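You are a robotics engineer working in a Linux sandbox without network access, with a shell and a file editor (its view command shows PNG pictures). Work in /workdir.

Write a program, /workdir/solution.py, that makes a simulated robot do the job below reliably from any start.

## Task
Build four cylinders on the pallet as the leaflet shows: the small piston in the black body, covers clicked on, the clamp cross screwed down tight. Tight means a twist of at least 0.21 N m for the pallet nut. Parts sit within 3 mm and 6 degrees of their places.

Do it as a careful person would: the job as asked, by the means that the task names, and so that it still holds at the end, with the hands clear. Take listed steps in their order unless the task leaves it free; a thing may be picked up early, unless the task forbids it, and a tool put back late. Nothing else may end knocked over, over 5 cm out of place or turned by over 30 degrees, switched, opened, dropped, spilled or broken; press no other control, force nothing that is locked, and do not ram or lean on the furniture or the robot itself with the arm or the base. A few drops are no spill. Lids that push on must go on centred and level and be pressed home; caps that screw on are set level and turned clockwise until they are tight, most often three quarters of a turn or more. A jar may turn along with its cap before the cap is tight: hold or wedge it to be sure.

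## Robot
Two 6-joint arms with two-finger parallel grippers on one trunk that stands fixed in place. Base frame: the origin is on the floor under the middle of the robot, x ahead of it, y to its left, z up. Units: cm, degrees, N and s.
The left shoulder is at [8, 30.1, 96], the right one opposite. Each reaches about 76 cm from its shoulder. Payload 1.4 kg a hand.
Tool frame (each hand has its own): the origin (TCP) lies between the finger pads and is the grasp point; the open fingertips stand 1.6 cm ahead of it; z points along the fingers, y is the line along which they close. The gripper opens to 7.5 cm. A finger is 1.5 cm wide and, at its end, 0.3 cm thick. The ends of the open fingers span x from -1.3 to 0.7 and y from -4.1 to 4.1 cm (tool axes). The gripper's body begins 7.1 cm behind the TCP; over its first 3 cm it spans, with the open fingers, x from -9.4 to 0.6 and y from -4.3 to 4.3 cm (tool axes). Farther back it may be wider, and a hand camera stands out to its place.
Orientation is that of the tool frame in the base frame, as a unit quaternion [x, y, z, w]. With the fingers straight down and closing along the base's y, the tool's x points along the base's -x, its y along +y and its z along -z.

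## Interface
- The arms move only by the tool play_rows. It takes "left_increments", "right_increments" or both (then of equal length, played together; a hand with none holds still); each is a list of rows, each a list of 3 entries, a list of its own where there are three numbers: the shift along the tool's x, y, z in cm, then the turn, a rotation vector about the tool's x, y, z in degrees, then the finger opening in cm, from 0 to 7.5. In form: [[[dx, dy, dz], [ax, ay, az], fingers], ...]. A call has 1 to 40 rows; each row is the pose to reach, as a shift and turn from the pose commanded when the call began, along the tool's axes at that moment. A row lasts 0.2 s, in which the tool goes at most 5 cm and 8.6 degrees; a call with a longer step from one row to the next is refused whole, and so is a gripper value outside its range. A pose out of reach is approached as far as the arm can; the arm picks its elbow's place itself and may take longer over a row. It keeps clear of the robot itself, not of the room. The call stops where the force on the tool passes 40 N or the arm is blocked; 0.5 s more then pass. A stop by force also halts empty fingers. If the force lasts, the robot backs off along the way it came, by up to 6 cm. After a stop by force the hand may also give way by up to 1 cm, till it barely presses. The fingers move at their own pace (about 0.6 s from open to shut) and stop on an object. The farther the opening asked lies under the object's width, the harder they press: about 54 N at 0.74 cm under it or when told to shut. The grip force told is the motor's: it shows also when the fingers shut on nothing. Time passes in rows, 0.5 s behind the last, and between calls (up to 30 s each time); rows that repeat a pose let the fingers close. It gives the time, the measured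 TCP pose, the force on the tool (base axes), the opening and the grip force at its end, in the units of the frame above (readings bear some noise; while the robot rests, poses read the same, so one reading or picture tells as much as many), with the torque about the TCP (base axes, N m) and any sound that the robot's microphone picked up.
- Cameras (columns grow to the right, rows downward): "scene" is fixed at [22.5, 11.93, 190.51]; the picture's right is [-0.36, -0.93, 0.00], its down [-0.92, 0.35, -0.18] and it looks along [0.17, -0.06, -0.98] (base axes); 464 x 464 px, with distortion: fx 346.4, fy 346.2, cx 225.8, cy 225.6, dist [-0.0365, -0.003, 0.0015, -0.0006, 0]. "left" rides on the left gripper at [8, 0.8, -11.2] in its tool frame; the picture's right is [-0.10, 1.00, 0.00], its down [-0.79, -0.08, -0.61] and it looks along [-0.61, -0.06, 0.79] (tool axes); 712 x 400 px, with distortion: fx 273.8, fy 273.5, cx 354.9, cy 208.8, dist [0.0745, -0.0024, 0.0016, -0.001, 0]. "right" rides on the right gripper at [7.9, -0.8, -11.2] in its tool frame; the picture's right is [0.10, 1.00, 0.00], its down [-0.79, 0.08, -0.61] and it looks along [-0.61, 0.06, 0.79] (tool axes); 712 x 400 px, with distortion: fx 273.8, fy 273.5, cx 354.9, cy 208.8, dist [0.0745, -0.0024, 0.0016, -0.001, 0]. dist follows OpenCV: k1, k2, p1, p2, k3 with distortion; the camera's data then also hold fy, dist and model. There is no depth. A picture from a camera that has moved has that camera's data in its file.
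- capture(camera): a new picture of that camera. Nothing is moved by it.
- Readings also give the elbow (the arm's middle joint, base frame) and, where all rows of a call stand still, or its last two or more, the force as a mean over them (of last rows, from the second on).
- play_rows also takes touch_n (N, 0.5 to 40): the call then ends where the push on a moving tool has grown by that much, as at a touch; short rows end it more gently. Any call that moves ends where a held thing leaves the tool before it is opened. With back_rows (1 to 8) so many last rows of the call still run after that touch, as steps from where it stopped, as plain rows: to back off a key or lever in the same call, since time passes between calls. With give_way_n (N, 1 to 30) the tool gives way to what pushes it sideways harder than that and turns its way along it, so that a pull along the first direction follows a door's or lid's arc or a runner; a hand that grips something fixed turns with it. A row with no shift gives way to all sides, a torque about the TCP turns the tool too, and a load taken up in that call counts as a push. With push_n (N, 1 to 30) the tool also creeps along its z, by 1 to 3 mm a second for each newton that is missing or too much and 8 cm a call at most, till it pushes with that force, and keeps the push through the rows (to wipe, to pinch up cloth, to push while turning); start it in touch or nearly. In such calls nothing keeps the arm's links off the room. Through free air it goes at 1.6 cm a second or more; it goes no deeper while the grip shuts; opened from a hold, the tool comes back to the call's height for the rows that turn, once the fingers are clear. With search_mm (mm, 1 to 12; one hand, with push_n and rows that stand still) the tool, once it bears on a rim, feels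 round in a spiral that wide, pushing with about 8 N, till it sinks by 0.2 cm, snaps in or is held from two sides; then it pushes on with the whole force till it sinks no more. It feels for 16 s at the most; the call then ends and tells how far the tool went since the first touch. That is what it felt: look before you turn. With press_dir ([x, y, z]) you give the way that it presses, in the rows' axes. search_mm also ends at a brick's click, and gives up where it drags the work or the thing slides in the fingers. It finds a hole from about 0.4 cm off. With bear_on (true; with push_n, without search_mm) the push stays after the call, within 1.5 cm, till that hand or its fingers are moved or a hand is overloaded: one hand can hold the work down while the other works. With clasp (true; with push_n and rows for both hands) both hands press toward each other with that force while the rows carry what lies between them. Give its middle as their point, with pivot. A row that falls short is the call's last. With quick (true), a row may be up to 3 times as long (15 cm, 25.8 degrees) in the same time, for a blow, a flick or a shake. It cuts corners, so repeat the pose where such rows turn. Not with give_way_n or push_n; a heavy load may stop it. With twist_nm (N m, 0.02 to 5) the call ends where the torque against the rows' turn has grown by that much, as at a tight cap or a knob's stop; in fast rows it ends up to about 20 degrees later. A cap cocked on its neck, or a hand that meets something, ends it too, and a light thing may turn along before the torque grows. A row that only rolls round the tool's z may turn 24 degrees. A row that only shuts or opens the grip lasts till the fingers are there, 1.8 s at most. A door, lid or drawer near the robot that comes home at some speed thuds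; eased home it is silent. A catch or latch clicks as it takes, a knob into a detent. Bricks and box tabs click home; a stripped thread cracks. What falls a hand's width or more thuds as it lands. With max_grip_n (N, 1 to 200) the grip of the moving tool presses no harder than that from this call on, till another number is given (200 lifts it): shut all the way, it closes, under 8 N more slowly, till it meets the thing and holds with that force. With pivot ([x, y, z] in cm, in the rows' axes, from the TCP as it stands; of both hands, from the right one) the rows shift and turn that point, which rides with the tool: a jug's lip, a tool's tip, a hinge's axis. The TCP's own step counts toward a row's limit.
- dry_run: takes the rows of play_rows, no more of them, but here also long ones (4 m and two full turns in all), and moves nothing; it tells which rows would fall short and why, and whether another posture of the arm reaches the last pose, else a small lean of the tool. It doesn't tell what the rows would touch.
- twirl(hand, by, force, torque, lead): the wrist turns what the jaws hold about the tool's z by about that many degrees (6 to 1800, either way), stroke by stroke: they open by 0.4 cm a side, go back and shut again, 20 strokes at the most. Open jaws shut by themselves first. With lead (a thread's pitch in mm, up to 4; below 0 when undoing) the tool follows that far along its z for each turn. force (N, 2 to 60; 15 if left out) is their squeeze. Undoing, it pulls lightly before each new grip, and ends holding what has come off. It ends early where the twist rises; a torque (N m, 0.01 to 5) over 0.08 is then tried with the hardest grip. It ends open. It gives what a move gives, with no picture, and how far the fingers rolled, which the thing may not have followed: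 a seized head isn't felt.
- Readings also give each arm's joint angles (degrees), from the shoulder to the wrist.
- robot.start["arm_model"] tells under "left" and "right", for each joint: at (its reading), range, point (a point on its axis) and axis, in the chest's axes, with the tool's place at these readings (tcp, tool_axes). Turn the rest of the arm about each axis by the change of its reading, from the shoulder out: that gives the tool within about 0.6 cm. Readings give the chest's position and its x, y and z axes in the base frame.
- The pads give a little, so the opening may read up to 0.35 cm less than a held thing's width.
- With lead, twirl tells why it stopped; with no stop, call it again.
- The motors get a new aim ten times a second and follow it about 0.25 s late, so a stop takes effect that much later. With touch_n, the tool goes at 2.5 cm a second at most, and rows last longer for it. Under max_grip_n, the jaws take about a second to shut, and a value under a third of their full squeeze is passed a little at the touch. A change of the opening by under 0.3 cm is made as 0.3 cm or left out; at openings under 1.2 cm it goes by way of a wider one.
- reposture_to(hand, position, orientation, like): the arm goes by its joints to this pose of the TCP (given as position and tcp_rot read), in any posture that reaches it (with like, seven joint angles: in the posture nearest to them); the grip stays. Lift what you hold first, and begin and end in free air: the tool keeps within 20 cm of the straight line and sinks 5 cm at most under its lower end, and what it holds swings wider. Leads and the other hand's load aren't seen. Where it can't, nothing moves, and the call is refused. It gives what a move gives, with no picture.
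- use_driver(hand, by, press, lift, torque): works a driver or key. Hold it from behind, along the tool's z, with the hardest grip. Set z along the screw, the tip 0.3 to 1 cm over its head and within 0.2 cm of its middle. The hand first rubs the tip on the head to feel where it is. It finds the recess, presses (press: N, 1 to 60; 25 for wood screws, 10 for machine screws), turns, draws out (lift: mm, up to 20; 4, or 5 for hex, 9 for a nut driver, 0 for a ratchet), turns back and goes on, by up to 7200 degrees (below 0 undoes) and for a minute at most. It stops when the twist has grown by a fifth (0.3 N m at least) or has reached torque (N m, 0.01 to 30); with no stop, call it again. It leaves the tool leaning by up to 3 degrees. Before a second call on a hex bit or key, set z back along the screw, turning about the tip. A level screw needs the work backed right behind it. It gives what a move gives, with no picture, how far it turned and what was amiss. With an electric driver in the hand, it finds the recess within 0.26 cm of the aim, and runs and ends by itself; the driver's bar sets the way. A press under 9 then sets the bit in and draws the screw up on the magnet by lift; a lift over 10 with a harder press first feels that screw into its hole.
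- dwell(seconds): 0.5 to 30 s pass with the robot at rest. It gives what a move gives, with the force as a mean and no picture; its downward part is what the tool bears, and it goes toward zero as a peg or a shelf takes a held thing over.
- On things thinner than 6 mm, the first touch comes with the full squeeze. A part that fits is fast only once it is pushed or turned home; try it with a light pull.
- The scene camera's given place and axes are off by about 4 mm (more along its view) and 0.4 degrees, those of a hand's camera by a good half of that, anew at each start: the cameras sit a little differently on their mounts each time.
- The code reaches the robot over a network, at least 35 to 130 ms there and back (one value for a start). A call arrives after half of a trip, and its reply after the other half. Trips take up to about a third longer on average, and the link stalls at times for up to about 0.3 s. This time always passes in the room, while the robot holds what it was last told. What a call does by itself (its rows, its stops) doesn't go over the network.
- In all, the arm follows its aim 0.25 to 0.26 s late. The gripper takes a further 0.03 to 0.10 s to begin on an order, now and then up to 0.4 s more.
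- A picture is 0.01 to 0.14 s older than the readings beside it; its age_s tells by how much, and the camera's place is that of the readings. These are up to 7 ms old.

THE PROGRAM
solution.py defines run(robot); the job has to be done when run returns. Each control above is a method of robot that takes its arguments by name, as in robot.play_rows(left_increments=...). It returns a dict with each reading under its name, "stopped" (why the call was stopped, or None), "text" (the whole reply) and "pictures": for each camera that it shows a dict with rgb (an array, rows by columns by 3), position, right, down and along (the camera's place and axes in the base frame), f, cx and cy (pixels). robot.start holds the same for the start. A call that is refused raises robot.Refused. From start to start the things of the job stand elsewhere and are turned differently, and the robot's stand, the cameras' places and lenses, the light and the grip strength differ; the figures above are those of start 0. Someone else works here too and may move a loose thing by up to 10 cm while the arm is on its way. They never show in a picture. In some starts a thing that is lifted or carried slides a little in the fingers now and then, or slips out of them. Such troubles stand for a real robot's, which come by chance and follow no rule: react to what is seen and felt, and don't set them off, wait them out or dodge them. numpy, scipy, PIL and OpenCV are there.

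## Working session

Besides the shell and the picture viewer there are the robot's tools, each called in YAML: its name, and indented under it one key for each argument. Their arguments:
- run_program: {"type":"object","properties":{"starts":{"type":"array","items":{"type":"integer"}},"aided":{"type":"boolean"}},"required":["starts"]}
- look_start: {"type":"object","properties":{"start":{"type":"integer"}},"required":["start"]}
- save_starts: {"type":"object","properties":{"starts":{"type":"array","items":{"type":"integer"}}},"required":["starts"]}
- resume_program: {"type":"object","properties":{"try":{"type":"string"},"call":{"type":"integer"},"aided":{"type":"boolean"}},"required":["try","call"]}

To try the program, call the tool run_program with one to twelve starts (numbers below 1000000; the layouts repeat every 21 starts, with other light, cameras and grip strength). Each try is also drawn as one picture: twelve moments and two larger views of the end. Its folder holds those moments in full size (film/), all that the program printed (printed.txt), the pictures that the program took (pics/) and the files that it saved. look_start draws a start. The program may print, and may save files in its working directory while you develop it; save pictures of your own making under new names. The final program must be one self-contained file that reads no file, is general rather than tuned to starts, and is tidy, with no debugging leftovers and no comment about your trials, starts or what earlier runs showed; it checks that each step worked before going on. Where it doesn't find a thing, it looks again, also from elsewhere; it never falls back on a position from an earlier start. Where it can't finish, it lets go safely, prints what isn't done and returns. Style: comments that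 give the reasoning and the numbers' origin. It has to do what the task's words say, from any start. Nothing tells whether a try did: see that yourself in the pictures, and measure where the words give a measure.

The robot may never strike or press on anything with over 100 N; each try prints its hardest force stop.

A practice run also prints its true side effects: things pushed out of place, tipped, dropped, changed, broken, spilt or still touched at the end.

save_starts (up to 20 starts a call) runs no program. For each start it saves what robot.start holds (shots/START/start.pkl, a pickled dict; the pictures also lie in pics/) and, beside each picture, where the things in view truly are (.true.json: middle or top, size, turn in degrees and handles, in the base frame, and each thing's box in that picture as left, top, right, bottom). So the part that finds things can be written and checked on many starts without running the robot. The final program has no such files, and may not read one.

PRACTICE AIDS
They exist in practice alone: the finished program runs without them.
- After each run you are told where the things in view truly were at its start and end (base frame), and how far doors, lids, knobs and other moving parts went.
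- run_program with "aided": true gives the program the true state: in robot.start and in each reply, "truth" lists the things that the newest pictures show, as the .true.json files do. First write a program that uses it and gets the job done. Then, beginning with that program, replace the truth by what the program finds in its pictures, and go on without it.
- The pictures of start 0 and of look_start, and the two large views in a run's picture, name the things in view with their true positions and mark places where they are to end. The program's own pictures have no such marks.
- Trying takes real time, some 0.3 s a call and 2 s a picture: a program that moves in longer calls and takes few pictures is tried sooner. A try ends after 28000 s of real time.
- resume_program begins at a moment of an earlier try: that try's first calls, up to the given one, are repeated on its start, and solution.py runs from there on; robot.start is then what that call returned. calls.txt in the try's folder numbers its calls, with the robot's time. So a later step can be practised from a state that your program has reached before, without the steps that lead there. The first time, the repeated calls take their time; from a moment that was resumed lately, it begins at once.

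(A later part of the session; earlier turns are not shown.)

run_program:
  starts: [47,48,49,50,51,52,53,54,55,56,57,58]
  aided: true

```text
start 47: the program ran to its end; ended at 1014 s after 753 calls; force stops 0; side effects: none; picture: runs/020_start47/film.png
truly, at the start (base frame, cm): cylinder pallet middle [62.8, 30.2, 78.0], turned -93.0 degrees; cylinder body middle [43.0, 9.0, 75.6], turned -168.0 degrees; large piston middle [80.3, -23.0, 76.3], turned 167.0 degrees; return spring middle [51.4, -11.7, 74.8], turned 166.0 degrees; cylinder body middle [44.0, 41.7, 75.6], turned 100.0 degrees; small piston middle [41.5, -33.7, 76.3], turned -50.0 degrees; return spring middle [49.6, -38.1, 74.8], turned -84.0 degrees; cylinder body middle [49.0, 31.3, 75.6], turned -161.0 degrees; large piston middle [49.1, -32.0, 76.3], turned -17.0 degrees; return spring middle [37.4, 16.5, 74.8], turned -87.0 degrees; cylinder body middle [42.7, 49.7, 75.6], turned 81.0 degrees; large piston middle [36.8, -19.8, 76.3], turned -5.0 degrees; return spring middle [59.5, -30.0, 74.8], turned 145.0 degrees; clamp cross middle [63.8, -15.3, 75.1], turned 96.0 degrees; cylinder cover middle [43.1, 18.9, 74.7], turned -4.0 degrees; cylinder cover middle [34.8, 21.3, 74.7], turned 10.0 degrees
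truly, at the end (base frame, cm): cylinder pallet middle [56.5, 7.0, 79.0], turned -90.0 degrees; cylinder body middle [53.1, 3.6, 77.4], turned -180.0 degrees; large piston middle [53.1, 3.6, 78.5], turned -166.0 degrees; cylinder body middle [59.8, 3.5, 77.4], turned 43.0 degrees; small piston middle [59.8, 3.5, 78.5], turned -11.0 degrees; large piston middle [53.2, 10.3, 78.5], turned 23.0 degrees; cylinder body middle [60.0, 10.3, 77.4], turned -24.0 degrees; large piston middle [59.9, 10.3, 78.5], turned 32.0 degrees; clamp cross middle [56.5, 6.9, 81.1], turned 89.0 degrees; cylinder cover middle [53.1, 3.6, 79.2], turned 10.0 degrees; cylinder cover middle [53.2, 10.3, 79.2], turned 5.0 degrees; cylinder cover middle [60.0, 10.3, 79.2], turned 133.0 degrees; cylinder cover middle [59.8, 3.5, 79.2], turned -39.0 degrees; pallet nut middle [56.5, 7.0, 83.5], turned 114.0 degrees; yellow patch lead middle [39.0, 68.0, 74.3]; green patch lead middle [47.2, 68.0, 74.3]
The four cylinders are built and clamped.
real 1574 cpu 92

start 48: the program ran to its end; ended at 935 s after 766 calls; force stops 0; side effects: none; picture: runs/020_start48/film.png
truly, at the start (base frame, cm): cylinder pallet middle [67.1, 43.3, 78.0], turned 161.0 degrees; cylinder body middle [37.7, 55.0, 75.6], turned -166.0 degrees; large piston middle [47.6, -2.9, 76.3], turned -51.0 degrees; return spring middle [34.7, 16.7, 74.8], turned 40.0 degrees; cylinder body middle [68.9, 21.6, 75.6], turned 153.0 degrees; small piston middle [40.7, 4.3, 76.3], turned 150.0 degrees; return spring middle [39.0, -19.7, 74.8], turned -147.0 degrees; cylinder body middle [49.0, 30.0, 75.6], turned 13.0 degrees; large piston middle [34.7, -22.3, 76.3], turned 171.0 degrees; return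 spring middle [45.5, -11.6, 74.8], turned 48.0 degrees; cylinder body middle [42.6, 29.3, 75.6], turned -94.0 degrees; large piston middle [33.9, -6.1, 76.3], turned 109.0 degrees; return spring middle [35.1, 3.1, 74.8], turned -85.0 degrees; clamp cross middle [58.0, -7.4, 75.1], turned 124.0 degrees; cylinder cover middle [34.1, 21.9, 74.7], turned 91.0 degrees; cylinder cover middle [42.3, 10.3, 74.7], turned -84.0 degrees
truly, at the end (base frame, cm): cylinder pallet middle [56.5, 12.0, 79.0], turned -90.0 degrees; cylinder body middle [53.1, 8.6, 77.4], turned 152.0 degrees; large piston middle [59.9, 15.3, 78.5], turned -22.0 degrees; cylinder body middle [59.9, 8.5, 77.4], turned 117.0 degrees; cylinder body middle [53.2, 15.4, 77.4], turned -12.0 degrees; large piston middle [53.1, 8.6, 78.5], turned -149.0 degrees; cylinder body middle [59.9, 15.3, 77.4], turned -73.0 degrees; large piston middle [53.2, 15.3, 78.5], turned 143.0 degrees; clamp cross middle [56.6, 11.9, 81.1], turned 179.0 degrees; cylinder cover middle [59.9, 15.3, 79.2], turned 110.0 degrees; cylinder cover middle [59.9, 8.5, 79.2], turned -79.0 degrees; cylinder cover middle [53.2, 15.4, 79.2], turned -73.0 degrees; cylinder cover middle [53.1, 8.6, 79.2], turned 177.0 degrees; pallet nut middle [56.5, 12.0, 83.5], turned -17.0 degrees; yellow patch lead middle [39.0, 73.0, 74.3]; green patch lead middle [47.2, 73.0, 74.3]
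The four cylinders are built and clamped.
real 1507 cpu 94

start 49: the program ran to its end; ended at 889 s after 704 calls; force stops 0; side effects: none; picture: runs/020_start49/film.png
truly, at the start (base frame, cm): cylinder pallet middle [56.6, 42.2, 78.0], turned -127.0 degrees; cylinder body middle [31.7, 29.3, 75.6], turned 3.0 degrees; large piston middle [59.5, 18.9, 76.3], turned 126.0 degrees; return spring middle [34.1, -29.1, 74.8], turned 52.0 degrees; cylinder body middle [34.4, 2.1, 75.6], turned -156.0 degrees; small piston middle [35.7, -22.1, 76.3], turned -52.0 degrees; return spring middle [38.7, 10.2, 74.8], turned 67.0 degrees; cylinder body middle [40.7, 34.7, 75.6], turned -87.0 degrees; large piston middle [38.9, -6.4, 76.3], turned 121.0 degrees; return spring middle [51.5, -24.9, 74.8], turned -20.0 degrees; cylinder body middle [42.9, 23.2, 75.6], turned -78.0 degrees; large piston middle [49.1, -17.6, 76.3], turned 101.0 degrees; return spring middle [29.2, -17.3, 74.8], turned 170.0 degrees; clamp cross middle [58.6, -12.2, 75.1], turned 164.0 degrees; cylinder cover middle [42.0, 45.9, 74.7], turned -47.0 degrees; cylinder cover middle [30.0, 22.8, 74.7], turned 149.0 degrees
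truly, at the end (base frame, cm): cylinder pallet middle [51.5, 7.0, 79.0], turned -90.0 degrees; cylinder body middle [48.0, 3.6, 77.4], turned 33.0 degrees; large piston middle [48.1, 10.3, 78.5], turned 110.0 degrees; cylinder body middle [54.9, 3.6, 77.4], turned -157.0 degrees; cylinder body middle [48.1, 10.4, 77.4], turned -128.0 degrees; large piston middle [54.9, 10.4, 78.5], turned 147.0 degrees; cylinder body middle [54.9, 10.3, 77.4], turned -49.0 degrees; large piston middle [48.0, 3.6, 78.5], turned 125.0 degrees; clamp cross middle [51.5, 6.9, 81.1], turned 179.0 degrees; cylinder cover middle [54.9, 10.3, 79.2], turned -72.0 degrees; cylinder cover middle [48.0, 3.6, 79.2], turned 123.0 degrees; cylinder cover middle [54.9, 3.6, 79.2], turned 2.0 degrees; cylinder cover middle [48.1, 10.4, 79.2], turned -46.0 degrees; pallet nut middle [51.5, 7.0, 83.5], turned -4.0 degrees; yellow patch lead middle [34.0, 68.0, 74.3]; green patch lead middle [42.2, 68.0, 74.3]
The four cylinders are built and clamped.
real 1442 cpu 90

start 50: the program ran to its end; ended at 876 s after 668 calls; force stops 0; side effects: none; picture: runs/020_start50/film.png
truly, at the start (base frame, cm): cylinder pallet middle [54.5, 32.7, 78.0], turned -105.0 degrees; cylinder body middle [30.9, 44.7, 75.6], turned 163.0 degrees; large piston middle [39.4, -37.0, 76.3], turned -146.0 degrees; return spring middle [28.2, -15.9, 74.8], turned -2.0 degrees; cylinder body middle [35.5, 35.2, 75.6], turned -165.0 degrees; small piston middle [41.9, -5.5, 76.3], turned 43.0 degrees; return spring middle [65.3, -27.9, 74.8], turned 154.0 degrees; cylinder body middle [37.4, 48.2, 75.6], turned 105.0 degrees; large piston middle [60.8, -7.0, 76.3], turned 20.0 degrees;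 return spring middle [33.9, -4.4, 74.8], turned -34.0 degrees; cylinder body middle [34.8, 1.4, 75.6], turned -79.0 degrees; large piston middle [39.4, -28.1, 76.3], turned 31.0 degrees; return spring middle [27.6, -9.2, 74.8], turned 107.0 degrees; clamp cross middle [55.1, -17.0, 75.1], turned 95.0 degrees; cylinder cover middle [30.3, 18.5, 74.7], turned 136.0 degrees; cylinder cover middle [36.9, -13.2, 74.7], turned -103.0 degrees
truly, at the end (base frame, cm): cylinder pallet middle [51.5, 7.0, 79.0], turned -90.0 degrees; cylinder body middle [48.1, 3.6, 77.4], turned 113.0 degrees; large piston middle [48.2, 10.4, 78.5], turned -91.0 degrees; cylinder body middle [54.9, 3.5, 77.4], turned 156.0 degrees; small piston middle [54.9, 3.5, 78.5], turned 57.0 degrees; cylinder body middle [48.2, 10.4, 77.4], turned 45.0 degrees; large piston middle [55.0, 10.4, 78.5], turned 36.0 degrees; cylinder body middle [55.0, 10.4, 77.4], turned -14.0 degrees; large piston middle [48.1, 3.6, 78.5], turned 65.0 degrees; clamp cross middle [51.5, 7.0, 81.1], turned 89.0 degrees; cylinder cover middle [48.1, 3.6, 79.2], turned 119.0 degrees; cylinder cover middle [54.9, 3.5, 79.2], turned -78.0 degrees; cylinder cover middle [48.2, 10.4, 79.2], turned -149.0 degrees; cylinder cover middle [55.0, 10.4, 79.2], turned 45.0 degrees; pallet nut middle [51.5, 7.0, 83.5], turned 91.0 degrees
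The four cylinders are built and clamped.
real 1365 cpu 89

start 51: the program ran to its end; ended at 1177 s after 906 calls; force stops 0; side effects: none; picture: runs/020_start51/film.png
truly, at the start (base frame, cm): cylinder pallet middle [58.7, 32.4, 78.0], turned -105.0 degrees; cylinder body middle [46.5, 32.3, 75.6], turned 9.0 degrees; large piston middle [67.4, -8.0, 76.3], turned 90.0 degrees; return spring middle [51.4, -23.0, 74.8], turned -9.0 degrees; cylinder body middle [44.5, 2.1, 75.6], turned -87.0 degrees; small piston middle [34.8, -40.8, 76.3], turned -67.0 degrees; return spring middle [56.9, -39.8, 74.8], turned -92.0 degrees; cylinder body middle [63.2, 16.7, 75.6], turned 27.0 degrees; large piston middle [39.0, -10.9, 76.3], turned 128.0 degrees; return spring middle [38.6, -24.8, 74.8], turned 60.0 degrees; cylinder body middle [69.6, 0.0, 75.6], turned 175.0 degrees; large piston middle [36.6, -34.5, 76.3], turned 157.0 degrees; return spring middle [34.1, -26.1, 74.8], turned -163.0 degrees; clamp cross middle [63.3, -24.6, 75.1], turned 173.0 degrees; cylinder cover middle [34.7, 5.8, 74.7], turned 31.0 degrees; cylinder cover middle [45.2, 9.6, 74.7], turned 36.0 degrees
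truly, at the end (base frame, cm): cylinder pallet middle [56.5, -3.0, 79.0], turned -90.0 degrees; cylinder body middle [53.1, -6.3, 77.4], turned -4.0 degrees; large piston middle [53.2, 0.5, 78.5], turned 103.0 degrees; cylinder body middle [59.9, -6.4, 77.4], turned -50.0 degrees; small piston middle [59.9, -6.4, 78.5], turned -21.0 degrees; cylinder body middle [53.2, 0.5, 77.4], turned 11.0 degrees; large piston middle [60.0, 0.5, 78.5], turned 144.0 degrees; cylinder body middle [59.9, 0.4, 77.4], turned 163.0 degrees; large piston middle [53.1, -6.3, 78.5], turned -168.0 degrees; clamp cross middle [56.5, -3.0, 81.1], turned 179.0 degrees; cylinder cover middle [59.9, -6.4, 79.2], turned 27.0 degrees; cylinder cover middle [59.9, 0.4, 79.2], turned -7.0 degrees; cylinder cover middle [53.2, 0.5, 79.2], turned 61.0 degrees; cylinder cover middle [53.1, -6.3, 79.2], turned 21.0 degrees; pallet nut middle [56.5, -3.0, 83.5], turned 145.0 degrees; yellow patch lead middle [39.0, 58.0, 74.3]
The four cylinders are built and clamped.
real 1847 cpu 102

start 52: the program ran to its end; ended at 1003 s after 788 calls; force stops 0; side effects: none; picture: runs/020_start52/film.png
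truly, at the start (base frame, cm): cylinder pallet middle [70.5, 33.0, 78.0], turned -17.0 degrees; cylinder body middle [34.4, 8.7, 75.6], turned -46.0 degrees; large piston middle [67.0, -1.0, 76.3], turned 6.0 degrees; return spring middle [63.9, -36.5, 74.8], turned -4.0 degrees; cylinder body middle [42.8, -2.0, 75.6], turned 53.0 degrees; small piston middle [50.3, -20.0, 76.3], turned 29.0 degrees; return spring middle [48.7, -36.0, 74.8], turned 88.0 degrees; cylinder body middle [37.1, 21.1, 75.6], turned -83.0 degrees; large piston middle [39.9, -38.5, 76.3], turned -34.0 degrees; return spring middle [31.5, -11.7, 74.8], turned 162.0 degrees; cylinder body middle [60.9, 18.6, 75.6], turned -39.0 degrees; large piston middle [48.5, -42.5, 76.3], turned 25.0 degrees; return spring middle [38.0, -22.1, 74.8], turned -165.0 degrees; clamp cross middle [62.3, -23.4, 75.1], turned -63.0 degrees; cylinder cover middle [53.6, 21.4, 74.7], turned 101.0 degrees; cylinder cover middle [36.5, -29.1, 74.7], turned 59.0 degrees
truly, at the end (base frame, cm): cylinder pallet middle [56.5, -3.0, 79.0], turned -90.0 degrees; cylinder body middle [60.0, 0.3, 77.4], turned -82.0 degrees; large piston middle [53.1, -6.5, 78.5], turned -6.0 degrees; cylinder body middle [59.9, -6.5, 77.4], turned 78.0 degrees; small piston middle [59.9, -6.5, 78.5], turned 44.0 degrees; cylinder body middle [53.2, 0.3, 77.4], turned -98.0 degrees; large piston middle [60.0, 0.3, 78.5], turned 22.0 degrees; cylinder body middle [53.0, -6.5, 77.4], turned -32.0 degrees; large piston middle [53.2, 0.3, 78.5], turned 82.0 degrees; clamp cross middle [56.5, -3.1, 81.1], turned -1.0 degrees; cylinder cover middle [60.0, 0.3, 79.2], turned 65.0 degrees; cylinder cover middle [53.0, -6.5, 79.2], turned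 14.0 degrees; cylinder cover middle [53.2, 0.3, 79.2], turned 45.0 degrees; cylinder cover middle [59.9, -6.5, 79.2], turned -159.0 degrees; pallet nut middle [56.5, -3.1, 83.5], turned 72.0 degrees; yellow patch lead middle [39.0, 58.0, 74.3]
The four cylinders are built and clamped.
real 1613 cpu 103

start 53: the program ran to its end; ended at 1110 s after 853 calls; force stops 0; side effects: none; picture: runs/020_start53/film.png
truly, at the start (base frame, cm): cylinder pallet middle [56.7, 20.2, 78.0], turned -85.0 degrees; cylinder body middle [58.8, 34.7, 75.6], turned 11.0 degrees; large piston middle [57.3, 8.7, 76.3], turned -3.0 degrees; return spring middle [37.9, -47.9, 74.8], turned 140.0 degrees; cylinder body middle [37.1, 0.2, 75.6], turned 163.0 degrees; small piston middle [44.9, -34.9, 76.3], turned 90.0 degrees; return spring middle [65.1, 1.4, 74.8], turned -42.0 degrees; cylinder body middle [32.6, 13.4, 75.6], turned -37.0 degrees; large piston middle [39.7, -43.2, 76.3], turned 124.0 degrees; return spring middle [33.4, -18.4, 74.8], turned 95.0 degrees; cylinder body middle [43.0, 31.5, 75.6], turned 122.0 degrees; large piston middle [42.4, 12.3, 76.3], turned 34.0 degrees; return spring middle [56.8, -43.3, 74.8], turned -118.0 degrees; clamp cross middle [57.6, -22.0, 75.1], turned 88.0 degrees; cylinder cover middle [34.5, -8.4, 74.7], turned 129.0 degrees; cylinder cover middle [34.1, 27.5, 74.7], turned 170.0 degrees
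truly, at the end (base frame, cm): cylinder pallet middle [51.5, -3.0, 79.0], turned -90.0 degrees; cylinder body middle [54.9, 0.3, 77.4], turned -80.0 degrees; large piston middle [48.2, -6.4, 78.5], turned 38.0 degrees; cylinder body middle [54.9, -6.5, 77.4], turned 98.0 degrees; small piston middle [54.9, -6.5, 78.5], turned 120.0 degrees; return spring middle [48.1, -6.3, 77.7], turned -62.0 degrees; cylinder body middle [48.2, 0.4, 77.4], turned -42.0 degrees; large piston middle [48.2, 0.4, 78.5], turned 175.0 degrees; cylinder body middle [48.1, -6.4, 77.4], turned 116.0 degrees; large piston middle [54.9, 0.3, 78.5], turned 28.0 degrees; clamp cross middle [51.5, -3.0, 81.1], turned 89.0 degrees; cylinder cover middle [54.9, -6.5, 79.2], turned 84.0 degrees; cylinder cover middle [48.2, 0.4, 79.2], turned 140.0 degrees; cylinder cover middle [48.1, -6.4, 79.2], turned -25.0 degrees; cylinder cover middle [54.9, 0.3, 79.2], turned 176.0 degrees; pallet nut middle [51.5, -3.0, 83.5], turned -160.0 degrees
The four cylinders are built and clamped.
real 1692 cpu 143

start 54: the program ran to its end; ended at 967 s after 717 calls; force stops 0; side effects: none; picture: runs/020_start54/film.png
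truly, at the start (base frame, cm): cylinder pallet middle [55.6, 41.3, 78.0], turned 94.0 degrees; cylinder body middle [50.7, 24.0, 75.6], turned -106.0 degrees; large piston middle [62.7, 0.5, 76.3], turned 15.0 degrees; return spring middle [39.1, 4.9, 74.8], turned 24.0 degrees; cylinder body middle [31.4, 4.9, 75.6], turned 62.0 degrees; small piston middle [31.8, -21.3, 76.3], turned 170.0 degrees; return spring middle [41.3, -42.3, 74.8], turned 157.0 degrees; cylinder body middle [33.8, 48.2, 75.6], turned 4.0 degrees; large piston middle [64.8, -24.3, 76.3], turned -19.0 degrees; return spring middle [45.4, -11.6, 74.8], turned -176.0 degrees; cylinder body middle [62.9, 9.8, 75.6], turned -175.0 degrees; large piston middle [42.4, -33.1, 76.3], turned -97.0 degrees; return spring middle [30.8, -13.9, 74.8], turned 107.0 degrees; clamp cross middle [54.6, -16.2, 75.1], turned 21.0 degrees; cylinder cover middle [38.9, 10.6, 74.7], turned 63.0 degrees; cylinder cover middle [31.7, -4.4, 74.7], turned 25.0 degrees
truly, at the end (base frame, cm): cylinder pallet middle [51.5, 2.0, 79.0], turned -90.0 degrees; cylinder body middle [54.9, 5.4, 77.4], turned 180.0 degrees; large piston middle [48.1, 5.4, 78.5], turned 10.0 degrees; cylinder body middle [54.9, -1.5, 77.4], turned 72.0 degrees; large piston middle [48.0, -1.4, 78.5], turned 10.0 degrees; cylinder body middle [48.0, -1.4, 77.4], turned -157.0 degrees; large piston middle [54.9, 5.3, 78.5], turned -53.0 degrees; clamp cross middle [51.5, 2.0, 81.1], turned -1.0 degrees; cylinder cover middle [54.9, 5.4, 79.2], turned 103.0 degrees; cylinder cover middle [48.0, -1.4, 79.2], turned 14.0 degrees; cylinder cover middle [48.1, 5.4, 79.2], turned 132.0 degrees; cylinder cover middle [54.9, -1.5, 79.2], turned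 4.0 degrees; pallet nut middle [51.5, 2.0, 83.5], turned -97.0 degrees; yellow patch lead middle [34.0, 63.0, 74.3]; green patch lead middle [42.2, 63.0, 74.3]; green patch lead middle [50.4, 63.0, 74.3]
The four cylinders are built and clamped.
real 1454 cpu 92

start 55: the program ran to its end; ended at 938 s after 692 calls; force stops 0; side effects: none; picture: runs/020_start55/film.png
truly, at the start (base frame, cm): cylinder pallet middle [52.6, 34.4, 78.0], turned 154.0 degrees; cylinder body middle [29.2, 36.2, 75.6], turned -128.0 degrees; large piston middle [32.3, -33.4, 76.3], turned -7.0 degrees; return spring middle [57.4, -40.3, 74.8], turned -80.0 degrees; cylinder body middle [58.0, 7.1, 75.6], turned -97.0 degrees; small piston middle [41.0, -17.1, 76.3], turned -144.0 degrees; return spring middle [24.3, -12.2, 74.8], turned 124.0 degrees; cylinder body middle [35.8, 43.7, 75.6], turned 138.0 degrees; large piston middle [32.0, -3.1, 76.3], turned 159.0 degrees; return spring middle [29.7, -17.3, 74.8], turned -139.0 degrees; cylinder body middle [37.6, 23.9, 75.6], turned -60.0 degrees; large piston middle [29.2, -23.9, 76.3], turned 3.0 degrees; return spring middle [33.7, 8.2, 74.8], turned -161.0 degrees; clamp cross middle [55.5, -27.5, 75.1], turned -107.0 degrees; cylinder cover middle [22.2, 15.2, 74.7], turned -70.0 degrees; cylinder cover middle [52.9, -14.4, 74.7], turned -93.0 degrees
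truly, at the end (base frame, cm): cylinder pallet middle [46.5, 2.0, 79.0], turned -90.0 degrees; cylinder body middle [43.1, -1.4, 77.4], turned 106.0 degrees; large piston middle [43.1, -1.4, 78.5], turned 37.0 degrees; cylinder body middle [49.9, -1.5, 77.4], turned -110.0 degrees; small piston middle [49.9, -1.5, 78.5], turned -129.0 degrees; cylinder body middle [43.2, 5.4, 77.4], turned 79.0 degrees; large piston middle [49.9, 5.3, 78.5], turned 178.0 degrees; cylinder body middle [49.9, 5.3, 77.4], turned -41.0 degrees; large piston middle [43.2, 5.4, 78.5], turned 13.0 degrees; clamp cross middle [46.5, 2.0, 81.1], turned -91.0 degrees; cylinder cover middle [43.2, 5.4, 79.2], turned 144.0 degrees; cylinder cover middle [49.9, 5.3, 79.2], turned -74.0 degrees; cylinder cover middle [43.1, -1.4, 79.2], turned -28.0 degrees; cylinder cover middle [49.9, -1.5, 79.2], turned -141.0 degrees; pallet nut middle [46.5, 2.0, 83.5], turned 32.0 degrees; green patch lead middle [37.2, 63.0, 74.3]
The four cylinders are built and clamped.
real 1479 cpu 96

start 56: the program ran to its end; ended at 912 s after 708 calls; force stops 0; side effects: none; picture: runs/020_start56/film.png
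truly, at the start (base frame, cm): cylinder pallet middle [48.0, 26.4, 78.0], turned 177.0 degrees; cylinder body middle [35.4, 38.8, 75.6], turned -7.0 degrees; large piston middle [34.7, 2.0, 76.3], turned 49.0 degrees; return spring middle [33.1, 13.2, 74.8], turned 65.0 degrees; cylinder body middle [29.4, 19.5, 75.6], turned -89.0 degrees; small piston middle [39.9, -35.6, 76.3], turned 67.0 degrees; return spring middle [52.7, -29.8, 74.8], turned 50.0 degrees; cylinder body middle [48.8, 44.5, 75.6], turned -147.0 degrees; large piston middle [27.9, -11.9, 76.3], turned -136.0 degrees; return spring middle [31.5, -7.2, 74.8], turned -176.0 degrees; cylinder body middle [37.9, 52.4, 75.6], turned 36.0 degrees; large piston middle [48.1, -23.6, 76.3], turned -37.0 degrees; return spring middle [43.9, -30.1, 74.8], turned -42.0 degrees; clamp cross middle [40.5, -12.2, 75.1], turned -163.0 degrees; cylinder cover middle [58.6, 8.6, 74.7], turned 102.0 degrees; cylinder cover middle [31.4, 31.6, 74.7], turned 43.0 degrees
truly, at the end (base frame, cm): cylinder pallet middle [46.5, 7.0, 79.0], turned -90.0 degrees; cylinder body middle [43.1, 3.6, 77.4], turned -22.0 degrees; large piston middle [49.9, 10.3, 78.5], turned 69.0 degrees; cylinder body middle [49.9, 3.5, 77.4], turned -75.0 degrees; small piston middle [49.8, 3.5, 78.5], turned 112.0 degrees; cylinder body middle [43.1, 10.3, 77.4], turned 162.0 degrees; large piston middle [43.1, 3.6, 78.5], turned -107.0 degrees; cylinder body middle [49.9, 10.3, 77.4], turned 16.0 degrees; large piston middle [43.1, 10.3, 78.5], turned -3.0 degrees; clamp cross middle [46.5, 7.0, 81.1], turned 179.0 degrees; cylinder cover middle [49.9, 3.5, 79.2], turned 92.0 degrees; cylinder cover middle [43.1, 10.3, 79.2],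 turned -22.0 degrees; cylinder cover middle [43.1, 3.6, 79.2], turned 171.0 degrees; cylinder cover middle [49.9, 10.3, 79.2], turned 72.0 degrees; pallet nut middle [46.5, 7.0, 83.5], turned -118.0 degrees; green patch lead middle [37.2, 68.0, 74.3]
The four cylinders are built and clamped.
real 1406 cpu 84

start 57: the program ran to its end; ended at 954 s after 708 calls; force stops 0; side effects: none; picture: runs/020_start57/film.png
truly, at the start (base frame, cm): cylinder pallet middle [54.1, 40.7, 78.0], turned -2.0 degrees; cylinder body middle [54.0, 25.5, 75.6], turned 136.0 degrees; large piston middle [65.6, 4.5, 76.3], turned 27.0 degrees; return spring middle [48.7, -35.7, 74.8], turned 11.0 degrees; cylinder body middle [33.6, 14.5, 75.6], turned 177.0 degrees; small piston middle [37.3, -7.8, 76.3], turned -154.0 degrees; return spring middle [32.6, -10.2, 74.8], turned 62.0 degrees; cylinder body middle [38.2, 33.2, 75.6], turned -121.0 degrees; large piston middle [55.3, -31.6, 76.3], turned -94.0 degrees; return spring middle [29.7, -41.4, 74.8], turned 141.0 degrees; cylinder body middle [37.7, 8.0, 75.6], turned -32.0 degrees; large piston middle [41.0, -15.6, 76.3], turned 57.0 degrees; return spring middle [50.5, -22.6, 74.8], turned -139.0 degrees; clamp cross middle [75.5, -25.5, 75.1], turned -52.0 degrees; cylinder cover middle [30.8, -22.0, 74.7], turned -105.0 degrees; cylinder cover middle [38.0, -2.3, 74.7], turned -69.0 degrees
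truly, at the end (base frame, cm): cylinder pallet middle [51.5, 2.0, 79.0], turned -90.0 degrees; cylinder body middle [55.0, 5.4, 77.4], turned 59.0 degrees; large piston middle [48.1, -1.3, 78.5], turned 17.0 degrees; cylinder body middle [54.9, -1.5, 77.4], turned -165.0 degrees; cylinder body middle [48.2, 5.4, 77.4], turned -157.0 degrees; large piston middle [48.1, 5.5, 78.5], turned -55.0 degrees; cylinder body middle [48.1, -1.4, 77.4], turned -46.0 degrees; large piston middle [55.0, 5.4, 78.5], turned 80.0 degrees; clamp cross middle [51.5, 2.0, 81.1], turned -1.0 degrees; cylinder cover middle [48.2, 5.4, 79.2], turned -71.0 degrees; cylinder cover middle [54.9, -1.5, 79.2], turned -61.0 degrees; cylinder cover middle [55.0, 5.4, 79.2], turned -69.0 degrees; cylinder cover middle [48.1, -1.4, 79.2], turned -72.0 degrees; pallet nut middle [51.5, 2.0, 83.5], turned -56.0 degrees; yellow patch lead middle [34.0, 63.0, 74.3]; green patch lead middle [58.6, 63.0, 74.3]
The four cylinders are built and clamped.
real 1490 cpu 89

start 58: the program ran to its end; ended at 946 s after 693 calls; force stops 0; side effects: none; picture: runs/020_start58/film.png
truly, at the start (base frame, cm): cylinder pallet middle [51.7, 25.1, 78.0], turned -99.0 degrees; cylinder body middle [39.3, 20.8, 75.6], turned -152.0 degrees; large piston middle [51.1, -17.9, 76.3], turned 37.0 degrees; return spring middle [32.8, -10.0, 74.8], turned -23.0 degrees; cylinder body middle [64.3, -3.6, 75.6], turned -168.0 degrees; small piston middle [63.6, -16.0, 76.3], turned 96.0 degrees; return spring middle [53.3, -29.3, 74.8], turned 74.0 degrees; cylinder body middle [32.3, 34.6, 75.6], turned 11.0 degrees; large piston middle [37.0, -39.6, 76.3], turned 112.0 degrees; return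 spring middle [64.1, -9.4, 74.8], turned -170.0 degrees; cylinder body middle [40.4, 10.9, 75.6], turned -37.0 degrees; large piston middle [70.1, -29.7, 76.3], turned -141.0 degrees; return spring middle [29.5, -26.2, 74.8], turned 111.0 degrees; clamp cross middle [59.5, -39.7, 75.1], turned 148.0 degrees; cylinder cover middle [60.3, 9.9, 74.7], turned -55.0 degrees; cylinder cover middle [37.8, 2.6, 74.7], turned 100.0 degrees
truly, at the end (base frame, cm): cylinder pallet middle [51.5, -3.0, 79.0], turned -90.0 degrees; cylinder body middle [54.9, 0.3, 77.4], turned 137.0 degrees; large piston middle [54.9, 0.3, 78.5], turned 53.0 degrees; cylinder body middle [54.9, -6.5, 77.4], turned -114.0 degrees; small piston middle [54.9, -6.4, 78.5], turned 107.0 degrees; cylinder body middle [48.2, 0.4, 77.4], turned -34.0 degrees; large piston middle [48.1, 0.4, 78.5], turned 166.0 degrees; cylinder body middle [48.1, -6.4, 77.4], turned -56.0 degrees; large piston middle [48.1, -6.3, 78.5], turned -112.0 degrees; clamp cross middle [51.5, -3.0, 81.1], turned 179.0 degrees; cylinder cover middle [48.1, -6.4, 79.2], turned -100.0 degrees; cylinder cover middle [54.9, -6.5, 79.2], turned 44.0 degrees; cylinder cover middle [54.9, 0.3, 79.2], turned 67.0 degrees; cylinder cover middle [48.2, 0.4, 79.2], turned 55.0 degrees; pallet nut middle [51.5, -3.0, 83.5], turned -151.0 degrees; yellow patch lead middle [34.0, 58.0, 74.3]
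The four cylinders are built and clamped.
real 1477 cpu 85
```

```bash
cd /workdir && ls && ls runs | tail -30 && cat build.sh && cat tmp/key.sh && wc -l src/*
```

```text
__pycache__
build.sh
dev.py
dev_tail.py
ex_base.py
old
pics
runs
shots
solution.py
src
start0
tmp
017_start13
017_start28
017_start31
017_start34
018_start1
018_start31
019_start31
019_start42
019_start43
019_start44
019_start45
019_start46
020_start47
020_start48
020_start49
020_start50
020_start51
020_start52
020_start53
020_start54
020_start55
020_start56
020_start57
020_start58
sol012.py
sol014.py
sol016.py
sol017.py
sol019.py
sol020.py
#!/bin/bash
# build.sh [extra file]: the development build; "final": without the harness
cd /workdir
if [ "$1" = final ]; then cat src/s*.py | grep -v '^ *note(' > solution.py; else cat src/s*.py $1 dev_tail.py > solution.py; fi
python -m py_compile solution.py && wc -l solution.py
#!/bin/bash
# key.sh RUN from to pattern
awk -v a=$2 -v b=$3 '{n=substr($1,2)+0} n>=a && n<=b' /workdir/runs/$1/log.txt | grep -E "${4:-HOP|TROUBLE|FAILURE|RECOVER|PRESS|wiggle|down to|taken|stands|DROP|pressed|STROKE|strokes|NOT SEEN|hangs}" | sed -E 's/ +/ /g; s/\[ /[/g; s/ \]/]/g; s/([^0-9])0\.([0-9])/\1.\2/g; s/9999+[0-9]//; s/0000+[0-9]//' | cut -c1-${5:-110}
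     9 src/s00_head.py
    75 src/s10_geom.py
   123 src/s20_shape.py
   180 src/s30_parts.py
   211 src/s40_fit.py
    58 src/s45_hand.py
    95 src/s50_kin.py
   211 src/s55_find.py
   373 src/s60_world.py
    68 src/s65_room.py
   221 src/s70_arm.py
   294 src/s75_plan.py
   617 src/s80_job.py
  2535 total
```

```bash
cd /workdir && for s in 47 48 49 50 51 52 53 54 55 56 57 58; do echo "== $s"; tmp/key.sh 020_start$s 0 2000 "FAILURE|DROPPED|FALLEN|RECOVER|NOT SEEN|TROUBLE" 160 | head -8; done
```

```text
== 47
== 48
== 49
== 50
== 51
== 52
== 53
[54 56] DROPPED pallet [54.13 1.35 82.26]
[54 56] FAILURE the pallet left the fingers
[59 60] FALLEN? pallet [52.42 8.52 76.97] lean 21
[68 79] FALLEN pallet [52.48 8.55 76.96] lean 21
[85 111] FALLEN? pallet [53.24 10.05 75.37] lean 10
[93 128] FALLEN pallet [53.23 10.04 75.36] lean 10
== 54
== 55
== 56
== 57
== 58
```

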